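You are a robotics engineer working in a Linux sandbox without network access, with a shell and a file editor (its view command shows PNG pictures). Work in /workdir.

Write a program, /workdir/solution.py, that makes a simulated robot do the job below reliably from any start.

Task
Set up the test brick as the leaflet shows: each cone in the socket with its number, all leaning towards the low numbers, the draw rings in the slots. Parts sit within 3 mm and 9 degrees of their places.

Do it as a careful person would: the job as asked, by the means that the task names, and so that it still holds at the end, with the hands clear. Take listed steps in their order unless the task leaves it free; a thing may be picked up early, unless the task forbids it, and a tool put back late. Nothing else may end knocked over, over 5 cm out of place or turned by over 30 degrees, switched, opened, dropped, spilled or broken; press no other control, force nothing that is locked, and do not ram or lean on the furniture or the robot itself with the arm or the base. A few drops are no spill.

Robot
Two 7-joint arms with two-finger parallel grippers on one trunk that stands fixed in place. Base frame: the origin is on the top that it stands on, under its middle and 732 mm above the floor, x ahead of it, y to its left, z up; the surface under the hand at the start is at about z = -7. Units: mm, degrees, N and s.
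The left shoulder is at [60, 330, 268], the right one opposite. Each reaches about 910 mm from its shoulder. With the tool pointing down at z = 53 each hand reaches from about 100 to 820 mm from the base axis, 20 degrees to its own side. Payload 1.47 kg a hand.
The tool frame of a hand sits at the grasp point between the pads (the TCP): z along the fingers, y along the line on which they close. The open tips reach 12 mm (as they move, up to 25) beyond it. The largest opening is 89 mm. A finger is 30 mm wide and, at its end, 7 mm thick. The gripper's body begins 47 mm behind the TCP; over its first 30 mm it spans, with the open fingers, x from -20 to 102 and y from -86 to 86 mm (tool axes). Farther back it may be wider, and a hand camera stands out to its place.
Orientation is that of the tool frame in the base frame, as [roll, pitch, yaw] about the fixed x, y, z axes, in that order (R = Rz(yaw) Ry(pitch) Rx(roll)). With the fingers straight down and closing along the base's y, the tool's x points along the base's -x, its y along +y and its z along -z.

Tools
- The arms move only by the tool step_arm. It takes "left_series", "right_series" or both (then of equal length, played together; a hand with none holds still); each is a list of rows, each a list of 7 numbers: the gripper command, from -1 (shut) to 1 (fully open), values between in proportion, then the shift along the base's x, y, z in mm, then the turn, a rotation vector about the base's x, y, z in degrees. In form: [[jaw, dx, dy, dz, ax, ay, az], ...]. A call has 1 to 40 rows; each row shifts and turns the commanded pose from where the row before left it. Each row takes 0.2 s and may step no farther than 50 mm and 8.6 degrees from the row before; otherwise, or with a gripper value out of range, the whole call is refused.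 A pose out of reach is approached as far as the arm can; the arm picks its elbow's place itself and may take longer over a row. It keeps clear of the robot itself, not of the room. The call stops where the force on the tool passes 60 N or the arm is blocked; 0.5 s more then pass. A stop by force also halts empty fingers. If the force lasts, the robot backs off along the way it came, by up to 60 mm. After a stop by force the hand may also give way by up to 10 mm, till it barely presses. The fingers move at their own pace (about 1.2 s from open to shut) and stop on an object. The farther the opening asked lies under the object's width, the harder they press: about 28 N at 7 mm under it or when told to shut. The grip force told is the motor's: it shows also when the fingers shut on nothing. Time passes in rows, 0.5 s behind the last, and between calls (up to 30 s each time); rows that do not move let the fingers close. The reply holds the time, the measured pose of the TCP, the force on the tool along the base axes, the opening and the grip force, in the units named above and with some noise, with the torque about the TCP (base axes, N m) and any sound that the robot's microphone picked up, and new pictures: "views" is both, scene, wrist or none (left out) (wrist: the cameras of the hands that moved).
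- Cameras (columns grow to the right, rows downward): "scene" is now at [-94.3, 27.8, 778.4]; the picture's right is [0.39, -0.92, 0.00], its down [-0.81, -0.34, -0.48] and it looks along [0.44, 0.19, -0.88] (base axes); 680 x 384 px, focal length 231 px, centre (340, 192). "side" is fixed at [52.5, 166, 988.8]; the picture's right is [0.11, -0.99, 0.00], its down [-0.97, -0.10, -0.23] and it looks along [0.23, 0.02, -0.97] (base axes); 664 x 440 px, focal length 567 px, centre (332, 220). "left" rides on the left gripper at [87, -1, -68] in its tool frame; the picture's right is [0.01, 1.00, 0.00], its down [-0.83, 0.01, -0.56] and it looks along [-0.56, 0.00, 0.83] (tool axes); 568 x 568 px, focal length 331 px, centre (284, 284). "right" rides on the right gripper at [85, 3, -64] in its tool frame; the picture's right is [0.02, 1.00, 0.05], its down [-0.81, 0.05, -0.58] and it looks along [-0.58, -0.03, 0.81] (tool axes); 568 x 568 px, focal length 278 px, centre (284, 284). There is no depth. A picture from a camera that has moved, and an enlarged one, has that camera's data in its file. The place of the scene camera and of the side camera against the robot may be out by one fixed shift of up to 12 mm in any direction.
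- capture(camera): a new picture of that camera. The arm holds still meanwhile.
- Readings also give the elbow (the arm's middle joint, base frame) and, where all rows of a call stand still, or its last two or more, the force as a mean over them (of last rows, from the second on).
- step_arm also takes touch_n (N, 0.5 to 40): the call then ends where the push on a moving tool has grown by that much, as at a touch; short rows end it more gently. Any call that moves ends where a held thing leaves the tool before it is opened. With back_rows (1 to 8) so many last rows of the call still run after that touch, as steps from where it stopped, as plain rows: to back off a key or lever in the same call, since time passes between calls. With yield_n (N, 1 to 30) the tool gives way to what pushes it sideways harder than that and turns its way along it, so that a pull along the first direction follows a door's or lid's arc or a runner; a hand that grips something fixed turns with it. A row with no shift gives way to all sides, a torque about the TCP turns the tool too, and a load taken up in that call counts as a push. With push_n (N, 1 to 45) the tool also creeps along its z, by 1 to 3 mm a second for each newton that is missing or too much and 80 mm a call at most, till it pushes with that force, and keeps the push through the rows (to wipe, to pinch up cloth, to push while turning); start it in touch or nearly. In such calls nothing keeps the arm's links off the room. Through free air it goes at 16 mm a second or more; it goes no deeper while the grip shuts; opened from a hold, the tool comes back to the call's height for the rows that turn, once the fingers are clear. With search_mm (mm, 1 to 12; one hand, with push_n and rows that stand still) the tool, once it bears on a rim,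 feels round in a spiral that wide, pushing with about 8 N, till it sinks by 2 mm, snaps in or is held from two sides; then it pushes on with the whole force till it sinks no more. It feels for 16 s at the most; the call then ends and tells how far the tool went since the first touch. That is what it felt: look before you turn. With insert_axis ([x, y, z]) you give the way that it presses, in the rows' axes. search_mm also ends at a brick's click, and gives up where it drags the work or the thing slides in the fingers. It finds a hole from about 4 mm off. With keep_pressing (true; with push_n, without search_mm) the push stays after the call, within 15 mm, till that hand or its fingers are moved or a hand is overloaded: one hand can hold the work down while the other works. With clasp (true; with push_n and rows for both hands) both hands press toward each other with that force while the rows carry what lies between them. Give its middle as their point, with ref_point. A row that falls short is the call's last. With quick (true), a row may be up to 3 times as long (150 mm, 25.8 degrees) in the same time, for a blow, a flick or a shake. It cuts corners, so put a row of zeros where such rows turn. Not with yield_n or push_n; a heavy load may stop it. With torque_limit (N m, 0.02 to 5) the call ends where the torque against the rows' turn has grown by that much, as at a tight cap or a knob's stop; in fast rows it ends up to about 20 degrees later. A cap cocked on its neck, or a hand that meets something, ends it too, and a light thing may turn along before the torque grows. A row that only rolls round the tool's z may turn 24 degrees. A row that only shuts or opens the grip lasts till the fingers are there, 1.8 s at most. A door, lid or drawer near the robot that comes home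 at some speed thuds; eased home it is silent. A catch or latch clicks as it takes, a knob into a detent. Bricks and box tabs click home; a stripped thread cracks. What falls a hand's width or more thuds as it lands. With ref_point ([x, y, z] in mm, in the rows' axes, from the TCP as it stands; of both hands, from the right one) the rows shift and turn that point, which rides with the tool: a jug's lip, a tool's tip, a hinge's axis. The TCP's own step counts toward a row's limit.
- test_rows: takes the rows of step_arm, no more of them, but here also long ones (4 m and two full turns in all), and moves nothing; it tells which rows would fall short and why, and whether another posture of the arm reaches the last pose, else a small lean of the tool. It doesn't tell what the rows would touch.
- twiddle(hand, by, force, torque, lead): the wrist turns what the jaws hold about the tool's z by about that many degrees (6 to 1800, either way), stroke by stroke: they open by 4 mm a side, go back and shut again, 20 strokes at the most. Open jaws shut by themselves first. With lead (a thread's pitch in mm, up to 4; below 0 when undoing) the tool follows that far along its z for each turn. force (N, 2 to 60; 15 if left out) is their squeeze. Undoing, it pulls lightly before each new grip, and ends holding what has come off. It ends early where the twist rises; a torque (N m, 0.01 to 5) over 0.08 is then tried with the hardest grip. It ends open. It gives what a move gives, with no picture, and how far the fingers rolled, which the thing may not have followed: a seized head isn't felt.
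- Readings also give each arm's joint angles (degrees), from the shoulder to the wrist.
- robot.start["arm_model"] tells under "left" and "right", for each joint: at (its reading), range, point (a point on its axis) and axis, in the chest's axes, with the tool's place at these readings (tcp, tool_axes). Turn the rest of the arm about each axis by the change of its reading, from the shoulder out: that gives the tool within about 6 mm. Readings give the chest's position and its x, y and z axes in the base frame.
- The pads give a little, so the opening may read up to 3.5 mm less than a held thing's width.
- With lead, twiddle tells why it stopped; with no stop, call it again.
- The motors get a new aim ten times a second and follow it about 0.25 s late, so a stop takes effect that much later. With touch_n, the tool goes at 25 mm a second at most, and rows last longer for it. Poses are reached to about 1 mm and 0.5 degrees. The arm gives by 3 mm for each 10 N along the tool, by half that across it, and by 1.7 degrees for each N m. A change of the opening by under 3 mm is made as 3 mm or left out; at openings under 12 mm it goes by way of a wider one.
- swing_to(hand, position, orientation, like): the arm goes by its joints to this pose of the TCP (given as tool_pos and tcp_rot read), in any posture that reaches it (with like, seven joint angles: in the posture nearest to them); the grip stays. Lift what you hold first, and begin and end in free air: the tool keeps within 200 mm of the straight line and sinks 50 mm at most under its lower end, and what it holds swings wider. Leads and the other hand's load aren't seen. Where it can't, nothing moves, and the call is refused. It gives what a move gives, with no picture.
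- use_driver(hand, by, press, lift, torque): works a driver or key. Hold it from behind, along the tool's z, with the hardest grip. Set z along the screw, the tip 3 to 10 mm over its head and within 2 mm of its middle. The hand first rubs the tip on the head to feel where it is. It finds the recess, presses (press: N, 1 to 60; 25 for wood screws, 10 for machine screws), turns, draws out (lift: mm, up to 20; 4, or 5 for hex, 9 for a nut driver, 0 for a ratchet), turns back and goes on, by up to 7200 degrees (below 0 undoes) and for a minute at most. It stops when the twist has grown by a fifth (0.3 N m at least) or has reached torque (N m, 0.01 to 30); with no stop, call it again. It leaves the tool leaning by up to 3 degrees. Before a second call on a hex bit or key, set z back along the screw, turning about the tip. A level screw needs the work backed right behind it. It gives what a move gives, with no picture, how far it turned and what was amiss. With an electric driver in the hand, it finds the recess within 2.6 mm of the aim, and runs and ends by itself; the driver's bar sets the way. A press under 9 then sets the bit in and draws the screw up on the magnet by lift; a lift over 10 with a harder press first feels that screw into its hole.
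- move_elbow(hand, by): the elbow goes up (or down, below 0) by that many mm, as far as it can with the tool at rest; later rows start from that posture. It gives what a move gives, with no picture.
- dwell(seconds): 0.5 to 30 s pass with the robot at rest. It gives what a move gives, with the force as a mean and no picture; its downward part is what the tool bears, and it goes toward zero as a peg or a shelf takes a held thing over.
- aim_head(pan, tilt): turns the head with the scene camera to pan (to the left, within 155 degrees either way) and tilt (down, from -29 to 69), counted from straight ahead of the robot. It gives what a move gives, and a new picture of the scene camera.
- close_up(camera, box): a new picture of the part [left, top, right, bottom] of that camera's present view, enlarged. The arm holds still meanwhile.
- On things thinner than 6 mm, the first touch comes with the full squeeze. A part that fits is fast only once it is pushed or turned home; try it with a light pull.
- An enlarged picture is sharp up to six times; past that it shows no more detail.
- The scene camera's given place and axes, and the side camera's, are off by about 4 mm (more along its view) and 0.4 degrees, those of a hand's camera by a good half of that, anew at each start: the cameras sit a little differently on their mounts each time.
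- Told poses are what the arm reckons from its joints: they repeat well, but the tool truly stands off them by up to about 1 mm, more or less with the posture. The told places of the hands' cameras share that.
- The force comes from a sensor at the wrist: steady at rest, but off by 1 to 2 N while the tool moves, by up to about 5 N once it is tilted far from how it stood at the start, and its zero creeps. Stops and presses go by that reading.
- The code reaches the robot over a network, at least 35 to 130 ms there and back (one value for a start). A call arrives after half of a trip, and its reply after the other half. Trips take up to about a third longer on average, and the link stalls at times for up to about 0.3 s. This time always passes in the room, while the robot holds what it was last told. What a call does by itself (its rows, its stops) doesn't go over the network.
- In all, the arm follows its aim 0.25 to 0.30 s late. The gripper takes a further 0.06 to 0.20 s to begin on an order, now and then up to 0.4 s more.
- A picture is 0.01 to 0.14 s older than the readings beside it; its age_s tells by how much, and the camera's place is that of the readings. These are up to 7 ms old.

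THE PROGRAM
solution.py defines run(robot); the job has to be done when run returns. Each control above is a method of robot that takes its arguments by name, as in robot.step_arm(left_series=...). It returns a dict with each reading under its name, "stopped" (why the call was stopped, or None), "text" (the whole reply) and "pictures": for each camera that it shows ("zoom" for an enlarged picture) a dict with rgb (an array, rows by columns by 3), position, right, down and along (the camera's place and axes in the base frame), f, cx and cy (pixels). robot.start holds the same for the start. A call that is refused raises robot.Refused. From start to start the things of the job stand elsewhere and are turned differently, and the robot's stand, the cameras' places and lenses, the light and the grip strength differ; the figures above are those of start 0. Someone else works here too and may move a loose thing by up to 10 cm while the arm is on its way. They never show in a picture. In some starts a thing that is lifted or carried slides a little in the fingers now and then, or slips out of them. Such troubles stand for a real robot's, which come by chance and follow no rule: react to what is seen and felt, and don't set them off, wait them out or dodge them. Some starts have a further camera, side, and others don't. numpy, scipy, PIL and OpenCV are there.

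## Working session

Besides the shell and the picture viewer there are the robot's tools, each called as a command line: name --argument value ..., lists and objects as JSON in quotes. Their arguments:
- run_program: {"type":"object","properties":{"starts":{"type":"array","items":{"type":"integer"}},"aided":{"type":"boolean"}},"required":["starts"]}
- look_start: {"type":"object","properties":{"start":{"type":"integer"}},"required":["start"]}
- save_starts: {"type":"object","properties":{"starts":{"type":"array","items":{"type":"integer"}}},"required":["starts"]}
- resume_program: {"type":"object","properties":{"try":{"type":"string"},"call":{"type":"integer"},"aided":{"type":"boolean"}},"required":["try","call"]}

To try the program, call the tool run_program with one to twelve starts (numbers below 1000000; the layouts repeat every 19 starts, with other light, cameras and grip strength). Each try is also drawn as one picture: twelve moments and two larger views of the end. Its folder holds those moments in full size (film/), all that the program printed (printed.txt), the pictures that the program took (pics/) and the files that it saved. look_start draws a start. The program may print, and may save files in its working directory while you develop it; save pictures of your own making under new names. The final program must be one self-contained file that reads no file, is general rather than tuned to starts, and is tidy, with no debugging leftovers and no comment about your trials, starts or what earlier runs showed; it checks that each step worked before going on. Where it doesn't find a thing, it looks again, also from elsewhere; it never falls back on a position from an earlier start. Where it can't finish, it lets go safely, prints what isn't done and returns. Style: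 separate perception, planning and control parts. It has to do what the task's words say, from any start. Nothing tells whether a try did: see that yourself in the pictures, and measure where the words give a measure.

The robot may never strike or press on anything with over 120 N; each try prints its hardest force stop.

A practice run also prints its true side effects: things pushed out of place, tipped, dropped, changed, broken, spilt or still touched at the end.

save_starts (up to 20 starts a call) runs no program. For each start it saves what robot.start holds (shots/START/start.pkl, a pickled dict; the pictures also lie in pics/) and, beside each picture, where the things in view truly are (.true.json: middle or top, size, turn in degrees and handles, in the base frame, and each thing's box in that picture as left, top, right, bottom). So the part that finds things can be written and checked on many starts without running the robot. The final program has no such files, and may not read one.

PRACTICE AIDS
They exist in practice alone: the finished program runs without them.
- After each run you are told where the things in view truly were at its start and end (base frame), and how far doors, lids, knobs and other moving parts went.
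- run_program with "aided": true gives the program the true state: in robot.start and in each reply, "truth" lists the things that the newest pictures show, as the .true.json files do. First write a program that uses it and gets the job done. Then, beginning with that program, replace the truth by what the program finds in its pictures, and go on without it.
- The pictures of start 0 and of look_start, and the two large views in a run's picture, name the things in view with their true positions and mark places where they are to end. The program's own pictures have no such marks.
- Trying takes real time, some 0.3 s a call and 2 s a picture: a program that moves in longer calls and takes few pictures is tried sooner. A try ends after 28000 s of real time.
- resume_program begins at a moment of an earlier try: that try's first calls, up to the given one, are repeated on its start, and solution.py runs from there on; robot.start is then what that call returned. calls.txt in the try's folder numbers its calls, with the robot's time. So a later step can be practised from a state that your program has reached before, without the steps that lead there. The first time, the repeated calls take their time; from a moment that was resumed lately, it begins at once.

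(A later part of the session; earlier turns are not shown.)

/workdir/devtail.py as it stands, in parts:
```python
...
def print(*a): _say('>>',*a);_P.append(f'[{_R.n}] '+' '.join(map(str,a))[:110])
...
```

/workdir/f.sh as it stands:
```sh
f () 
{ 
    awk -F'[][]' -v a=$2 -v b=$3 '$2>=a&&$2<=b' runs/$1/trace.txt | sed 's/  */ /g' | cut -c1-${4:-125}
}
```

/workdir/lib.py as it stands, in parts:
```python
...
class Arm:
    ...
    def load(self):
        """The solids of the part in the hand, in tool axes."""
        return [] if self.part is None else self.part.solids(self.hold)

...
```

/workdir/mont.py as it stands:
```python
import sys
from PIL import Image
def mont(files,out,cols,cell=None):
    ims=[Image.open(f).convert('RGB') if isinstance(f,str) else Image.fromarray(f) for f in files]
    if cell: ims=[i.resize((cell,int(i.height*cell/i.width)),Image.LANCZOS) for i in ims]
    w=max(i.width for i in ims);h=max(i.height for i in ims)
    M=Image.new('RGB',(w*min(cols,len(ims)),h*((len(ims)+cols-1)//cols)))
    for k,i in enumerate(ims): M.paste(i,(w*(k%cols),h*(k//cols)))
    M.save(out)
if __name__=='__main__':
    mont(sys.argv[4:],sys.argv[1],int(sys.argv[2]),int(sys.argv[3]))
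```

```bash
cd /workdir && ls runs | tail -8 && wc -l lib.py solution.py && . ./f.sh; f 032_start229 408 500 135
```

```text
031_start223
031_start224
031_start225
032_start226
032_start227
032_start228
032_start229
032_start230
  2277 lib.py
  2363 solution.py
  4640 total
[408] see_hold fit_part ring 0.78 [ 403.4 -128.4 182.6] yaw -47.8 tilt 0.9 ERR [-2.6 2.6 -0.4] 0.2 t25
[408] see_hold find_held ring 0.98 [ 404. -128.7 182.7] yaw -48.0 tilt 7.1 ERR [-2. 2.3 -0.3] -0.0 t25
[408] hold [ 1.1 -0.6 3.7 -0.2 6.9 0.1] 15.20
[411] align fit_block brick 0.86 [ 469.2 -156.2 15.3] yaw -47.7 tilt 0.0 ERR [-0.8 0.8 1.3] 0.3 t0
[411] see_hold fit_part ring 0.99 [ 401.5 -127.6 75.1] yaw -47.9 tilt 0.4 ERR [-1.5 1.4 0.1] 0.1 t17
[411] hold [0.1 0.4 0.5 0.1 0. 0.3] 15.20
[413] TOUCH True [ 0.3 0.9 12.2 -0.1 0.2 -0.1] [0.4 1. 1.2] 
[414] TOUCH True [-0.2 0.3 12.1 -0. 0. -0.1] [0.2 0.9 1.2] 
[415] TOUCH False [-1. -3.1 -3.2 0. -0.6 -0.1] [3.8 0.1 7.8] ['the right tool went since the first touch: [-1.1, -2.8, -3.3]']
[416] grip 26.70 26.80 [0.4 0.4 0.6]
[418] align fit_block brick 0.53 [ 469. -157.5 15.6] yaw -47.6 tilt 0.0 ERR [-6. 6.5 1.6] 0.4 t0
[418] >> ring 2 does not stand as it was put
[422] track_block fit_block brick 0.59 [ 468.1 -155.9 15.3] yaw -47.7 tilt 0.0 ERR [-6.9 8.1 1.3] 0.3 t0
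[422] track_block fit_block holder 0.90 [212.3 -89.1 7.9] yaw -74.4 tilt 0.0 ERR [1.3 0.9 0.9] -0.4 t0
[423] align fit_block brick 0.44 [ 467.6 -156.2 15.3] yaw -47.6 tilt 0.0 ERR [-7.4 7.8 1.3] 0.4 t0
[423] blobs [[276, 255], [389, 82]]
[424] blobs [[280, 291]]
[424] spot_part find_part ring 0.82 [ 399.7 -130.1 47.2] yaw 131.9 tilt 0.0 ERR [-3.3 1.9 -0.8] -0.1 t16
[424] SEAT ring 2 True [2.3 0.4]
[424] SEAT ring 2 True [2.3 0.4]
[427] track_block fit_block holder 0.90 [210.3 -89.3 7.9] yaw -74.0 tilt 0.0
[427] blobs [[268, 251]]
[428] blobs [[272, 288]]
[428] spot_part find_part ring 0.95 [ 601.9 -473.6 26.9] yaw 72.7 tilt 0.0 ERR [-0.1 0.4 1.9] -0.3 t0
[428] CHOOSE ring 3 right 2.56 0.00 14.31 [-14.8 560.7 49.3 0. -0. -92.4] [ 21.7 414.5 69.3 0. -0. -69.4]
[429] grip 34.31 34.10 [-0.3 0.2 0.3]
[433] fit_free_part fit_part ring 0.98 [ 601.7 -473.6 26.6] yaw 72.8 tilt 0.0 ERR [-0.3 0.4 1.6] -0.2 t0
[436] fit_free_part fit_part ring 0.98 [ 602. -473.7 26.2] yaw 72.8 tilt 0.0 ERR [0. 0.3 1.2] -0.2 t0
[440] settle [-0.1 -0.5 0.9 0.1 0.1 -0.2]
[441] grip 0.00 14.30 [0.1 0.3 0.2]
[445] track_block fit_block brick 0.62 [ 466.7 -154.7 15.3] yaw -47.7 tilt 0.0 ERR [-8.3 9.3 1.3] 0.3 t0
[446] see_hold fit_part ring 0.98 [ 445.1 -177.1 176.7] yaw 132.1 tilt 0.6 ERR [ 0.1 -0.1 1.7] 0.1 t0
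[446] hold [ 0.8 -0.6 -0.2 0.1 -0.5 0.3] 14.30
[449] align fit_block brick 0.61 [ 466.6 -155. 15.5] yaw -47.6 tilt 0.0 ERR [-8.4 9. 1.5] 0.4 t0
[449] see_hold fit_part ring 0.99 [ 442.1 -174.5 74.4] yaw 131.8 tilt 0.3 ERR [0.1 0.5 1.4] -0.2 t0
[449] hold [-0.6 0.4 0.2 -0.1 -0. 0.2] 14.30
[454] TOUCH True [ 0.6 -0.2 16.4 0.1 0.1 -0.3] [0.2 0.8 0.6] 
[455] TOUCH False [-1.3 2.3 0.2 0.1 -0.1 -0.8] [-1.1 0.1 8. ] ['the right tool went since the first touch: [-2.5, 1.8, 0.0]']
[457] align fit_block brick 0.60 [ 466.6 -154.9 15.8] yaw -47.6 tilt 0.0 ERR [-8.4 9.1 1.8] 0.4 t0
[457] see_hold fit_part ring 0.99 [ 441.5 -176.9 69.7] yaw 133.4 tilt 0.1 ERR [0.5 0.1 0.7] -0.6 t1
[457] hold [-0.2 -0. 0. -0. -0. 0. ] 14.30
[459] TOUCH True [ 0.4 0.2 16.2 0. -0.1 0. ] [0.3 0.3 0.4] 
[460] TOUCH False [-1.9 1.6 -0.1 0.1 -0.2 -1.2] [ 0. -0.8 6.8] ['the right tool went since the first touch: [-2.4, 1.5, 0.0]']
[462] align fit_block brick 0.58 [ 466.6 -155.3 15.9] yaw -47.6 tilt 0.0 ERR [-8.4 8.7 1.9] 0.4 t0
[462] see_hold fit_part ring 0.99 [ 441.2 -176.7 70.6] yaw 133.1 tilt 0.5 ERR [0.2 0.3 1.6] -0.9 t1
[462] hold [-0.3 0.4 -0.2 -0.1 -0.1 0.1] 14.30
[464] TOUCH True [ 1.2 0.7 16.1 0.1 0. 0.2] [0.1 0.4 0.2] 
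[465] TOUCH False [-1.3 2.1 -0.1 0.3 0.1 -1.2] [-1.3 -0.6 8.8] ['the right tool went since the first touch: [-1.8, 1.6, -0.1]']
[465] >> ring 3 does not go in
[470] track_block fit_block brick 0.62 [ 467.7 -155.2 15.9] yaw -47.6 tilt 0.0 ERR [-7.3 8.8 1.9] 0.4 t0
[471] see_hold fit_part ring 0.99 [ 443.4 -178.2 177.5] yaw -47.5 tilt 0.2 ERR [ 0.4 -0.2 1.5] -0.5 t1
[471] hold [ 0.4 0.1 -0.2 -0.2 0.2 -0.2] 14.30
[474] align fit_block brick 0.49 [ 467.4 -155.3 15.9] yaw -47.7 tilt 0.0 ERR [-7.6 8.7 1.9] 0.3 t0
[474] >> the place for ring 3 is not where it was
[478] track_block fit_block brick 0.59 [ 467.9 -155.9 15.9] yaw -47.6 tilt 0.0 ERR [-7.1 8.1 1.9] 0.4 t0
[479] see_hold fit_part ring 0.98 [ 445.8 -174.4 172.9] yaw 132.7 tilt 0.6 ERR [-0.2 0.6 0.9] -0.3 t0
[479] hold [-0.3 -0.7 4.1 0.2 -0.4 0. ] 14.10
[482] align fit_block brick 0.58 [ 468. -156.6 15.7] yaw -47.6 tilt 0.0 ERR [-7. 7.4 1.7] 0.4 t0
[482] see_hold fit_part ring 0.99 [ 443.6 -177. 74.5] yaw 132.2 tilt 0.2 ERR [-0.4 -0. 0.5] 0.2 t1
[482] hold [-0.3 0.5 0.4 -0.1 -0.1 0.1] 14.10
[485] TOUCH True [ 0.2 0.5 16.1 0.1 0.1 0.1] [-0.3 0.4 0.6] 
[486] TOUCH False [-1.5 1. 0.2 -0.2 -0.4 -1.2] [-0.8 -0.4 8.9] ['the right tool went since the first touch: [-2.3, 1.0, 0.1]']
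[488] align fit_block brick 0.64 [ 468.4 -156.8 15.7] yaw -47.6 tilt 0.0 ERR [-6.6 7.2 1.7] 0.4 t0
[488] see_hold fit_part ring 0.99 [ 442.6 -177.5 70.2] yaw 133.6 tilt 0.1 ERR [-0.4 0.5 1.2] -0.4 t1
[488] hold [-0.1 -0.2 0.1 0. -0. -0.1] 14.10
[490] TOUCH True [ 0.7 0.2 15.9 0. 0.1 0.2] [-0.1 0.4 0.3] 
[491] TOUCH False [-0.9 1.5 0.2 -0.2 -0.3 -1. ] [-0.2 -0.4 8.8] ['the right tool went since the first touch: [-2.4, 1.3, 0.0]']
[493] align fit_block brick 0.61 [ 468.6 -157.1 15.7] yaw -47.6 tilt 0.0 ERR [-6.4 6.9 1.7] 0.4 t0
[493] see_hold fit_part ring 0.99 [ 443.3 -178.4 69.9] yaw 133.0 tilt 0.3 ERR [0.3 0.6 0.9] -0.0 t0
[493] hold [ 0.2 0.2 0. 0. -0.1 0.1] 14.10
[495] TOUCH True [ 1. 0.1 16.2 -0.4 -0. 0.1] [-0.2 0.4 0.6] 
[496] TOUCH False [-1.4 2.6 -0.4 0.3 -0.3 -1.1] [0.6 0.8 7. ] ['the right tool went since the first touch: [-2.2, 2.2, 0.0]']
[496] >> ring 3 does not go in
```

View /workdir/runs/032_start230/film.png

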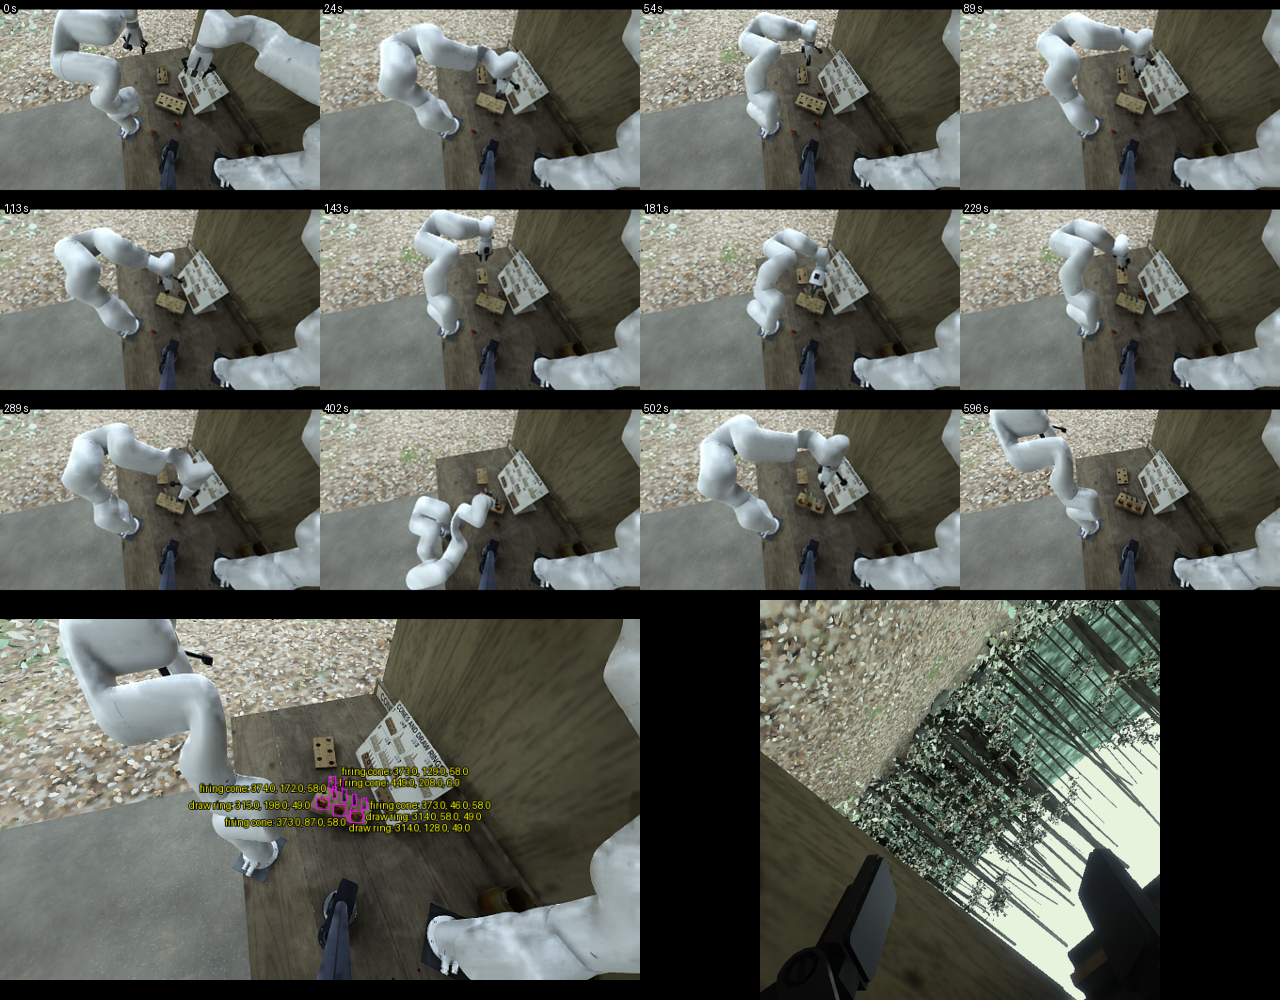

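```bash
cd /workdir && cat t69.py; echo ------; cat replay.py; echo ------; cat t68.py; . ./f.sh; f 032_start229 380 408 150; f 032_start229 550 610 120 | grep -v -e ' hold ' | head -70
```

```text
import replay,numpy as np,sys,pickle,glob,multiprocessing as mp
def one(run):
    m=replay.module(run+'/solution.py');m._ECHO=True;m._print=lambda *a:None;f0=m.fit_block;out=[]
    def rec(view,shape,pose,others,tag):
        s=m.Sighting(view,shape,None,others);sc=s.scan(pose,1.5)
        T=[t for t in m._R.truth if t['name']==('test brick' if shape is m.BRICK else 'cone holder')]
        if sc is None or not T: return
        clear=np.clip(sc.peaks/view.grain-2,0,1)*np.clip(4*sc.peaks/(sc.peaks.max(1,keepdims=True)+1e-6),0,1);hits=(clear*np.exp(-(sc.offsets/max(1.6,.5/sc.step))**2)).max(1)
        e=m.length((m.apply(pose,shape.middle)-T[0]['centre'])[:2]);a=abs(m.wrap(m.heading(pose[:3,0])-T[0]['yaw']))
        out.append(dict(run=run,n=m._R.n,tag=tag,brick=shape is m.BRICK,hits=hits,outline=sc.outline,rim=shape.on_rim[sc.index],z=shape.points[sc.index,2],e=e,a=a,hand=view.size[0]==view.size[1]))
    rng=np.random.default_rng(0)
    def fb(view,shape,guess,doubt,others=(),**k):
        r=f0(view,shape,guess,doubt,others,**k);rec(view,shape,r.pose,others,{1:'measure',2:'align',4:'track',5:'find'}[doubt])
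        if doubt in(2,4):
            for _ in range(3):
                g=m.nudged(guess,[*m.circle(rng.uniform(8,70),1,rng.uniform(0,360))[0],0,0,0]);rec(view,shape,f0(view,shape,g,doubt,others,**k).pose,others,{2:'align',4:'track'}[doubt])
        return r
    m.fit_block=fb
    try: m.run(replay.Fake(run))
    except replay.End: pass
    return out
if __name__=='__main__':
    pickle.dump(sum(mp.Pool(2).map(one,sorted(glob.glob('runs/029*'))+['runs/030_start214','runs/030_start216'],1),[]),open('blocks.pkl','wb'))
------
"""replay.py RUN : replays a run with its own solution.py and stores the perception calls as cases."""
import sys,pickle,glob,importlib.util,numpy as np,os,json
from PIL import Image
class End(BaseException): pass
def load_log(run):
    L=pickle.load(open(run+'/log.pkl','rb'))
    nums=sorted({os.path.basename(f).split('_')[0] for f in glob.glob(run+'/pics/*.png')},key=int);i=0
    for n,k,r in L:
        if r.get('pictures'):
            for c,p in r['pictures'].items(): p['file']=f'{run}/pics/{nums[i]}_{c}.png' if i<len(nums) else None
            i+=1
    return L
def with_rgb(p): return dict(p,rgb=np.array(Image.open(p['file']).convert('RGB')))
class Fake:
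    class Refused(Exception): pass
    def __init__(s,run,upto=10**9):
        s.L=load_log(run);s.i=0;s.upto=upto;s.start=s.get(0)
    def get(s,i):
        r=dict(s.L[i][2]);r['pictures']={c:with_rgb(p) for c,p in (r.get('pictures') or {}).items()};return r
    def __getattr__(s,name):
        def f(**k):
            s.i+=1
            if s.i>=len(s.L) or s.i>s.upto or s.L[s.i][0]!=name: raise End(s.i,name)
            if 'refused' in s.L[s.i][2]: raise s.Refused(s.L[s.i][2]['refused'])
            return s.get(s.i)
        return f
def module(path):
    sp=importlib.util.spec_from_file_location('sol',path);m=importlib.util.module_from_spec(sp);sp.loader.exec_module(m);return m
def cases(run):
    if os.path.exists(run+'/cases.pkl'): return pickle.load(open(run+'/cases.pkl','rb'))
    m=module(run+'/solution.py');m._ECHO=True;m._print=lambda *a:None;out=[]
    init=m.View.__init__
    def vi(s,p,offset=(0,0,0),cover=()):
        init(s,p,offset,cover);s._src=({k:v for k,v in p.items() if k!='rgb'},offset)
    m.View.__init__=vi
    def enc(a):
        if isinstance(a,m.View): return ('#view',*a._src,enc(a.cover))
        if isinstance(a,m.Shape): return ('#shape',m._N[a].upper())
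        if isinstance(a,m.Solid): return ('#solid',a.corners)
        if isinstance(a,(list,tuple)): return [enc(x) for x in a]
        return a
    for name in ('fit_block','fit_part','find_part','find_held','measure_block','find_blocks','find_cone_in_hole','find_blobs'):
        def wrap(f,name=name):
            def g(*a,**k):
                c=sys._getframe(1).f_code.co_name;r=f(*a,**k)
                if c!='<genexpr>': out.append(dict(run=run,n=m._R.n,fn=name,caller=c,args=enc(a),kw={x:enc(y) for x,y in k.items()},result=enc(r),truth=m._R.truth))
                return r
            return g
        if hasattr(m,name): setattr(m,name,wrap(getattr(m,name)))
    try: m.run(Fake(run))
    except End as e: print('replay ended',e)
    except Exception as e: print('exception',repr(e))
    pickle.dump(out,open(run+'/cases.pkl','wb'));return out
_S={}
def dec(a,lib):
    if isinstance(a,tuple):
        if a[0]=='#view': return lib.View(with_rgb(a[1]),a[2],dec(a[3],lib))
        if a[0]=='#shape': return getattr(lib,a[1])
        if a[0]=='#solid':
            k=a[1].tobytes()
            for sh in (lib.BRICK,lib.HOLDER):
                if a[1].shape==(8,3) and np.abs(a[1]-sh.solids[0].corners).max()<1: return sh.solids[0]
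            if k not in _S: _S[k]=lib.Solid(a[1])
            return _S[k]
    if isinstance(a,list): return [dec(x,lib) for x in a]
    return a
if __name__=='__main__':
    for r in sys.argv[1:]: print(r,len(cases(r)))
------
"""draws block fits: t68.py run:n ..."""
import replay,numpy as np,sys,cv2
from mont import *
ims=[]
for a in sys.argv[1:]:
    name,n=a.split(':');run='runs/'+name.replace('_','_start');m=replay.module(run+'/solution.py');m._ECHO=True;m._print=lambda *a:None;f0=m.fit_block
    def fb(view,shape,guess,doubt,others=(),**k):
        r=f0(view,shape,guess,doubt,others,**k)
        if m._R.n==int(n):
            s=m.Sighting(view,shape,None,others);sc=s.scan(r.pose,1.5)
            clear=np.clip(sc.peaks/view.grain-2,0,1)*np.clip(4*sc.peaks/(sc.peaks.max(1,keepdims=True)+1e-6),0,1);hits=(clear*np.exp(-(sc.offsets/max(1.6,.5/sc.step))**2)).max(1)
            im=np.uint8(view.rgb).copy()
            for p,h in zip(sc.pixels,hits): cv2.circle(im,tuple(np.int32(p).tolist()),1,(int(255*(1-h)),int(255*h),0),-1)
            ims.append(im);print(a,r.quality,view.grain,sc.step)
        return r
    m.fit_block=fb
    try: m.run(replay.Fake(run,int(n)))
    except replay.End: pass
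mont(ims,'v/a.png',2,568)
[381] >> DROP ring 2 1.03
[382] ! heard: thud
[382] grip 39.30 39.60 [-0.1 -0.2 -0.1]
[383] >> ring 2 slipped out of the fingers
[384] grip 45.00 44.90 [ 0.1 -0.1 0.2]
[387] track_block fit_block brick 0.82 [ 470.4 -156.8 15.7] yaw -47.8 tilt 0.0 ERR [0.4 0.2 1.7] 0.2 t0
[387] track_block fit_block holder 0.94 [212.2 -89.9 7.9] yaw -74.4 tilt 0.0 ERR [1.2 0.1 0.9] -0.4 t0
[387] blobs [[278, 293]]
[388] blobs [[279, 290]]
[388] spot_part find_part ring 0.67 [ 411.5 -138.9 50.3] yaw -48.0 tilt 77.3 ERR [-0.5 1.1 4.3] 0.0 t53
[391] track_block fit_block brick 0.83 [ 470.3 -156.7 15.7] yaw -47.7 tilt 0.0 ERR [0.3 0.3 1.7] 0.3 t0
[391] track_block fit_block holder 0.95 [211.2 -88.7 7.9] yaw -74.2 tilt 0.0 ERR [0.2 1.3 0.9] -0.2 t0
[391] blobs [[270, 261]]
[392] blobs [[280, 285]]
[392] spot_part find_part ring 0.72 [ 411.2 -138.7 50.1] yaw -47.7 tilt 77.3 ERR [-0.8 1.3 4.1] 0.3 t53
[392] SEAT ring 2 False [13.3 77.3]
[392] CHOOSE ring 2 right 4.66 0.00 14.31 [ 27.9 401.4 68.2 0. -0. -75.5] [ 32.8 394.7 56.4 -76.3 -12.8 -80.5]
[393] grip 34.31 34.10 [-0.2 0.2 -0.1]
[396] fit_free_part fit_part ring 0.72 [ 411.3 -139.3 49.7] yaw -47.7 tilt 77.3 ERR [-0.7 0.7 3.7] 0.3 t53
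[400] fit_free_part fit_part ring 0.79 [ 411.2 -139.2 49.2] yaw -47.7 tilt 77.3 ERR [-0.8 0.8 3.2] 0.3 t53
[400] settle [ 0.2 0. 0.2 0.1 -0.1 -0.1]
[401] grip 0.00 15.20 [-0.1 0.1 0.2]
[407] track_block fit_block brick 0.88 [ 469.1 -154.9 15.7] yaw -47.7 tilt 0.0 ERR [-0.9 2.1 1.7] 0.3 t0
[408] see_hold fit_part ring 0.78 [ 403.4 -128.4 182.6] yaw -47.8 tilt 0.9 ERR [-2.6 2.6 -0.4] 0.2 t25
[408] see_hold find_held ring 0.98 [ 404. -128.7 182.7] yaw -48.0 tilt 7.1 ERR [-2. 2.3 -0.3] -0.0 t25
[408] hold [ 1.1 -0.6 3.7 -0.2 6.9 0.1] 15.20
[550] TOUCH False [ 1.7 1.8 0. 0.1 -0.1 -1. ] [-1.3 1.1 8.1] ['the right tool went since the first touch: [1.5, 2.1, 0.0
[550] >> ring 3 does not go in
[555] track_block fit_block brick 0.87 [ 474.9 -163.8 15.7] yaw -47.6 tilt 0.0 ERR [-0.1 0.2 1.7] 0.4 t0
[556] see_hold fit_part ring 0.99 [ 446.5 -178.6 176.8] yaw 132.2 tilt 0.3 ERR [0.5 0.4 1.8] 0.2 t0
[559] align fit_block brick 0.94 [ 475.4 -164.4 15.7] yaw -47.7 tilt 0.0 ERR [ 0.4 -0.4 1.7] 0.3 t0
[559] see_hold fit_part ring 0.99 [ 451.6 -185.1 74.9] yaw 132.3 tilt 0.2 ERR [-0.4 -0.1 0.9] 0.3 t1
[561] TOUCH True [0.4 0.5 6.7 0. 0.2 0.1] [-0.3 0.4 1.1] 
[562] grip 25.80 25.50 [-0.3 0.5 0.6]
[564] align fit_block brick 0.88 [ 475.6 -164.3 15.8] yaw -47.7 tilt 0.0 ERR [ 0.6 -0.3 1.8] 0.3 t0
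[564] fit_free_part fit_part ring 0.96 [ 452.5 -184.7 47.3] yaw 132.4 tilt 0.5 ERR [-0.5 0.3 1.3] 0.4 t0
[564] SEAT ring 3 True [0.6 0.5]
[568] track_block fit_block brick 0.95 [ 475.6 -163.9 15.8] yaw -47.7 tilt 0.0 ERR [0.6 0.1 1.8] 0.3 t0
[569] align fit_block brick 0.96 [ 475.4 -163.9 16.2] yaw -47.6 tilt 0.0 ERR [0.4 0.1 2.2] 0.4 t0
[569] fit_free_part fit_part cone 0.00 [438.8 -87.4 56.9] yaw -47.8 tilt 0.1 ERR [-0.2 0.6 1.9] 0.2 t0
[569] fit_free_part fit_part cone 0.98 [ 465.8 -116.5 56.9] yaw -47.2 tilt 0.2 ERR [-0.2 0.5 1.9] 0.8 t0
[569] SEAT cone 9 True [0.5 0.5]
[569] fit_free_part fit_part cone 0.96 [ 492.7 -146.6 57. ] yaw -47.1 tilt 0.2 ERR [-0.3 0.4 2. ] 0.9 t0
[569] SEAT cone 10 True [0.7 0.5]
[569] fit_free_part fit_part cone 0.97 [ 519.2 -175.6 56.9] yaw -46.3 tilt 0.3 ERR [-0.8 0.4 1.9] 0.7 t0
[569] SEAT cone 11 True [0.4 1.4]
[569] fit_free_part fit_part cone 0.96 [ 546.1 -205. 56.9] yaw -47.3 tilt 0.5 ERR [-0.9 1. 1.9] 0.7 t0
[569] SEAT cone 12 True [0.6 0.6]
[569] fit_free_part fit_part ring 0.89 [ 497.2 -233.7 47.5] yaw 132.4 tilt 0.2 ERR [-0.8 0.3 1.5] 0.4 t0
[569] SEAT ring 1 True [0.6 0.2]
[569] fit_free_part fit_part ring 0.57 [ 406.8 -137.1 48. ] yaw 139.3 tilt 2.4 ERR [ 3.8 -5.1 0. ] 7.3 t16
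[569] fit_free_part fit_part ring 0.85 [ 452.4 -184.6 47.6] yaw 132.6 tilt 0.3 ERR [-0.6 0.4 1.6] 0.6 t0
[569] SEAT ring 3 True [0.5 0.4]
[572] track_block fit_block brick 0.88 [ 475.4 -163.2 16.2] yaw -47.6 tilt 0.0 ERR [0.4 0.8 2.2] 0.4 t0
[573] align fit_block brick 0.87 [ 475.5 -163.3 16. ] yaw -47.6 tilt 0.0 ERR [0.5 0.7 2. ] 0.4 t0
[573] fit_free_part fit_part cone 0.99 [439.3 -87. 56.7] yaw -47.3 tilt 0.2 ERR [0.3 1. 1.7] 0.7 t0
[573] SEAT cone 8 True [0.4 0.3]
[573] SEAT cone 8 True [0.4 0.3]
[576] track_block fit_block brick 0.92 [ 475. -164. 16.] yaw -47.6 tilt 0.0 ERR [0. 0. 2.] 0.4 t0
[576] track_block fit_block holder 0.94 [210.9 -89.4 8. ] yaw -74.3 tilt 0.0 ERR [-0.1 0.6 1. ] -0.3 t0
[577] align fit_block brick 0.85 [ 475.2 -164. 16.2] yaw -47.6 tilt 0.0 ERR [ 0.2 -0. 2.2] 0.4 t0
[577] fit_free_part fit_part ring 0.58 [ 405.3 -135.7 48.1] yaw 136.7 tilt 4.8 ERR [ 2.3 -3.7 0.1] 4.7 t16
[577] fit_free_part fit_part ring 0.89 [ 402.6 -131.9 50.1] yaw 132.5 tilt 14.7 ERR [-0.4 0.1 2.1] 0.5 t16
[577] SEAT ring 2 False [ 7.1 14.7]
[577] CHOOSE ring 2 right 3.11 0.00 14.31 [ 30.2 395.7 72.2 -0.1 0.2 -77.8] [ 28.5 399.3 69.6 14.3 3.5 -76.1]
[578] grip 34.31 33.70 [-0.9 0.4 -0.1]
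[581] fit_free_part fit_part ring 0.98 [ 403. -131.8 50. ] yaw 132.5 tilt 15.1 ERR [-0. 0.2 2. ] 0.5 t16
[583] fit_free_part fit_part ring 0.99 [ 403. -132.1 49.5] yaw 132.4 tilt 15.8 ERR [-0. -0.1 1.5] 0.4 t16
[584] settle [ 0. -0.1 0. 0. -0.3 0.2]
[585] grip 0.00 14.30 [-0.5 0.5 0.3]
[589] track_block fit_block brick 0.92 [ 474.9 -164.4 16.2] yaw -47.6 tilt 0.0 ERR [-0.1 -0.4 2.2] 0.4 t0
[590] see_hold fit_part ring 0.99 [ 408.5 -136.3 177.5] yaw 132.2 tilt 0.6 ERR [ 0.5 -0.3 0.5] 0.2 t1
[593] align fit_block brick 0.91 [ 475.4 -164.5 15.3] yaw -47.5 tilt 0.0 ERR [ 0.4 -0.5 1.3] 0.5 t0
[593] see_hold fit_part ring 0.99 [ 407.3 -136.6 75.1] yaw 132.5 tilt 0.2 ERR [0.3 0.4 1.1] -0.5 t1
[595] TOUCH True [-0. 0.8 7. 0.1 0.3 -0. ] [-1.3 0.7 0.7] 
[596] grip 25.80 25.50 [-0.6 0.5 0.5]
[598] align fit_block brick 0.97 [ 475.2 -164.3 15.4] yaw -47.5 tilt 0.0 ERR [ 0.2 -0.3 1.4] -0.5 t0
[598] fit_free_part fit_part ring 0.97 [ 407.3 -136.9 47.2] yaw 132.6 tilt 0.7 ERR [0.3 0.1 1.2] -0.4 t0
[598] SEAT ring 2 True [0.4 0.7]
[602] track_block fit_block brick 0.94 [ 475.7 -164.1 15.4] yaw -47.6 tilt 0.0 ERR [ 0.7 -0.1 1.4] -0.6 t0
[603] align fit_block brick 0.97 [ 475.6 -164.2 16. ] yaw -47.5 tilt 0.0 ERR [ 0.6 -0.2 2. ] -0.5 t0
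[603] fit_free_part fit_part cone 0.00 [439.3 -88. 56.7] yaw -47.2 tilt 0.2 ERR [0.3 0. 1.7] -0.2 t0
[603] fit_free_part fit_part cone 1.00 [ 465.9 -116.7 56.7] yaw -46.8 tilt 0.3 ERR [-0.1 0.3 1.7] 0.2 t0
[603] SEAT cone 9 True [0.6 0.8]
[603] fit_free_part fit_part cone 0.98 [ 493. -146.9 56.8] yaw -46.9 tilt 0.1 ERR [0. 0.1 1.8] 0.1 t0
[603] SEAT cone 10 True [0.8 0.6]
[603] fit_free_part fit_part cone 0.97 [ 519.6 -175.9 56.8] yaw -46.2 tilt 0.2 ERR [-0.4 0.1 1.8] 0.8 t0
[603] SEAT cone 11 True [0.6 1.3]
[603] fit_free_part fit_part cone 0.97 [ 546.4 -205.2 56.8] yaw -47.0 tilt 0.4 ERR [-0.6 0.8 1.8] 0.0 t0
[603] SEAT cone 12 True [0.7 0.7]
[603] fit_free_part fit_part ring 0.86 [ 497.6 -234. 47.3] yaw 132.6 tilt 0.2 ERR [-0.4 1. 1.3] -0.4 t0
[603] SEAT ring 1 True [0.6 0.2]
[603] fit_free_part fit_part ring 0.83 [ 407.8 -136.7 47.7] yaw 132.6 tilt 1.2 ERR [0.8 0.3 1.7] -0.4 t0
[603] SEAT ring 2 True [0.3 1.2]
[603] fit_free_part fit_part ring 0.85 [ 452.8 -184.8 47.4] yaw 132.5 tilt 0.7 ERR [-0.2 0.2 1.4] -0.5 t0
[603] SEAT ring 3 True [0.5 0.7]
```

```bash
cd /workdir && export OMP_NUM_THREADS=1 && sed -e "s/z=shape.points\[sc.index,2\]/along=shape.along[sc.index],z=shape.points[sc.index,2]/" \
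 -e "s/g=m.nudged(guess,\[\*m.circle(rng.uniform(8,70),1,rng.uniform(0,360))\[0\],0,0,0\])/g=guess@m.shift(m.circle(rng.choice([7,9,12,16,22,30,42,70]),1,rng.choice([0,180,0,180,90,270]))[0])/" \
 -e "s#sorted(glob.glob('runs/029\*'))+\['runs/030_start214','runs/030_start216'\]#sorted(glob.glob('runs/029*'))[::2]+['runs/029_start201','runs/029_start209','runs/030_start214','runs/030_start216','runs/032_start229','runs/031_start224']#" -e "s/blocks.pkl/blocks2.pkl/" t69.py > t71.py && time python3 t71.py && cat > t72.py <<'E'
import pickle,numpy as np
np.set_printoptions(precision=2,suppress=True,linewidth=200)
D=pickle.load(open('blocks2.pkl','rb'))
def s(d,w,n=30): return d['hits']@w/max(w.sum(),n)
one=lambda d:s(d,np.ones(len(d['z'])))
def two(d,n=30): return min(s(d,d['along'][:,k]**2,n) for k in(0,1))
W={'old':lambda d:s(d,np.where(d['outline'],1,.3+.2*d['rim'])),'ones':one,'dirs':two,'dirs10':lambda d:two(d,10),'mix':lambda d:(one(d)+two(d,10))/2}
for tag in('align','track','find','measure'):
  for k,w in W.items():
    q=lambda d:min(w(d),s(d,d['rim'])) if tag=='find' else w(d)
    good=lambda d:d['e']<(3.5 if d['hand'] else 22) and d['a']<2.5
    bad=lambda d:d['e']>(6 if d['hand'] else 30) or d['a']>6
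    G=np.sort([q(d) for d in D if d['tag']==tag and good(d)]);B=np.sort([q(d) for d in D if d['tag']==tag and bad(d)])
    print(tag,k,len(G),G[:6],np.percentile(G,[3,10,50]),'rejected',(G<.58).sum(),'|',len(B),B[-5:],'accepted',(B>.58).sum())
E
python3 t72.py
```

```text
align old 234 [0.45 0.54 0.59 0.65 0.67 0.67] [0.73 0.82 0.92] rejected 2 | 695 [0.77 0.78 0.79 0.8  0.8 ] accepted 90
align ones 234 [0.48 0.5  0.62 0.63 0.68 0.71] [0.75 0.82 0.9 ] rejected 2 | 695 [0.7  0.7  0.71 0.73 0.78] accepted 45
align dirs 234 [0.18 0.19 0.25 0.33 0.4  0.46] [0.55 0.74 0.87] rejected 9 | 695 [0.58 0.58 0.6  0.62 0.65] accepted 5
align dirs10 234 [0.18 0.19 0.25 0.4  0.46 0.55] [0.65 0.75 0.87] rejected 6 | 695 [0.58 0.58 0.6  0.62 0.65] accepted 5
align mix 234 [0.37 0.41 0.41 0.45 0.63 0.65] [0.69 0.79 0.89] rejected 4 | 695 [0.61 0.63 0.66 0.66 0.68] accepted 6
track old 337 [0.33 0.33 0.35 0.36 0.37 0.38] [0.4  0.66 0.88] rejected 26 | 588 [0.68 0.69 0.7  0.73 0.74] accepted 52
track ones 337 [0.34 0.35 0.36 0.36 0.37 0.38] [0.42 0.7  0.86] rejected 27 | 588 [0.63 0.64 0.66 0.66 0.67] accepted 23
track dirs 337 [0.06 0.21 0.21 0.24 0.24 0.25] [0.29 0.63 0.84] rejected 29 | 588 [0.54 0.57 0.57 0.57 0.61] accepted 1
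track dirs10 337 [0.17 0.21 0.21 0.24 0.24 0.25] [0.29 0.63 0.84] rejected 29 | 588 [0.54 0.57 0.57 0.57 0.61] accepted 1
track mix 337 [0.29 0.29 0.3  0.3  0.32 0.34] [0.36 0.65 0.85] rejected 29 | 588 [0.57 0.58 0.58 0.62 0.62] accepted 4
find old 122 [0.61 0.62 0.64 0.68 0.68 0.69] [0.68 0.71 0.78] rejected 0 | 902 [0.56 0.57 0.57 0.62 0.62] accepted 2
find ones 122 [0.61 0.62 0.64 0.68 0.68 0.69] [0.68 0.71 0.78] rejected 0 | 902 [0.56 0.57 0.57 0.58 0.59] accepted 2
find dirs 122 [0.61 0.62 0.64 0.66 0.67 0.68] [0.67 0.7  0.78] rejected 0 | 902 [0.51 0.51 0.51 0.52 0.55] accepted 0
find dirs10 122 [0.61 0.62 0.64 0.66 0.67 0.68] [0.67 0.7  0.78] rejected 0 | 902 [0.51 0.51 0.51 0.52 0.55] accepted 0
find mix 122 [0.61 0.62 0.64 0.68 0.68 0.69] [0.68 0.71 0.78] rejected 0 | 902 [0.53 0.54 0.54 0.55 0.55] accepted 0
measure old 36 [0.72 0.73 0.73 0.78 0.78 0.79] [0.73 0.78 0.87] rejected 0 | 0 [] accepted 0
measure ones 36 [0.75 0.75 0.76 0.76 0.77 0.79] [0.75 0.77 0.84] rejected 0 | 0 [] accepted 0
measure dirs 36 [0.69 0.71 0.72 0.72 0.73 0.74] [0.71 0.73 0.81] rejected 0 | 0 [] accepted 0
measure dirs10 36 [0.69 0.71 0.72 0.72 0.73 0.74] [0.71 0.73 0.81] rejected 0 | 0 [] accepted 0
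measure mix 36 [0.72 0.74 0.74 0.74 0.74 0.78] [0.74 0.74 0.83] rejected 0 | 0 [] accepted 0
real	5m36.382s
user	10m14.873s
sys	0m8.728s
```

```bash
cd /workdir && cat >> t72.py <<'E'
print()
for d in D:
    if d['tag']=='align' and d['e']<3.5 and d['a']<2.5 and two(d,10)<.72: print(d['run'],d['n'],d['brick'],round(d['e'],1),round(d['a'],1),round(one(d),2),[(round(float(s(d,d['along'][:,k]**2,10)),2),int((d['along'][:,k]**2).sum())) for k in(0,1)])
print()
for d in D:
    if d['tag'] in('align','track') and d['e']>6 and two(d,10)>.55: print(d['tag'],d['run'],d['n'],d['brick'],round(d['e'],1),round(d['a'],1),round(one(d),2),[(round(float(s(d,d['along'][:,k]**2,10)),2),int((d['along'][:,k]**2).sum())) for k in(0,1)])
E
python3 t72.py | tail -n +21
```

```text
runs/029_start206 146 True 3.2 0.1 0.63 [(0.78, 379), (0.18, 123)]
runs/029_start208 219 True 1.0 1.6 0.5 [(0.4, 187), (0.65, 115)]
runs/029_start208 228 True 1.1 0.5 0.76 [(0.88, 165), (0.55, 88)]
runs/029_start210 178 True 1.8 0.3 0.75 [(0.69, 125), (0.93, 86)]
runs/029_start209 147 True 2.4 0.2 0.62 [(0.76, 521), (0.19, 170)]
runs/029_start209 185 True 2.0 0.0 0.77 [(0.68, 294), (0.93, 150)]
runs/029_start209 216 True 1.4 0.5 0.48 [(0.65, 197), (0.25, 131)]
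runs/030_start214 304 True 0.9 0.2 0.71 [(0.7, 415), (0.74, 192)]
runs/030_start216 205 True 1.2 0.1 0.75 [(0.81, 169), (0.66, 130)]
runs/030_start216 231 True 0.3 0.1 0.8 [(0.94, 59), (0.65, 58)]
runs/032_start229 98 True 1.5 0.4 0.76 [(0.69, 283), (0.91, 130)]
runs/032_start229 296 True 0.7 1.0 0.73 [(0.78, 152), (0.65, 94)]
runs/032_start229 301 True 0.2 0.0 0.68 [(0.62, 237), (0.8, 110)]
runs/032_start229 488 True 2.2 0.4 0.79 [(0.93, 114), (0.46, 50)]
runs/032_start229 537 True 1.1 0.3 0.84 [(0.92, 102), (0.68, 49)]
runs/032_start229 542 True 0.6 0.3 0.86 [(0.94, 100), (0.67, 45)]
runs/032_start229 547 True 0.5 0.3 0.87 [(0.95, 99), (0.71, 43)]

align runs/029_start200 120 True 41.1 0.4 0.7 [(0.75, 155), (0.62, 78)]
track runs/029_start202 179 True 69.1 0.1 0.66 [(0.71, 245), (0.57, 144)]
align runs/029_start206 166 True 40.4 0.1 0.59 [(0.58, 73), (0.59, 74)]
align runs/029_start208 213 True 73.4 0.0 0.78 [(0.87, 78), (0.58, 38)]
align runs/030_start216 169 True 40.4 0.3 0.62 [(0.64, 78), (0.6, 64)]
track runs/032_start229 274 False 16.7 0.3 0.62 [(0.61, 212), (0.66, 112)]
align runs/031_start224 102 True 40.3 0.3 0.67 [(0.69, 96), (0.65, 65)]
track runs/031_start224 145 True 16.4 0.2 0.6 [(0.64, 450), (0.57, 201)]
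track runs/031_start224 145 True 16.4 0.2 0.6 [(0.64, 450), (0.57, 201)]
```

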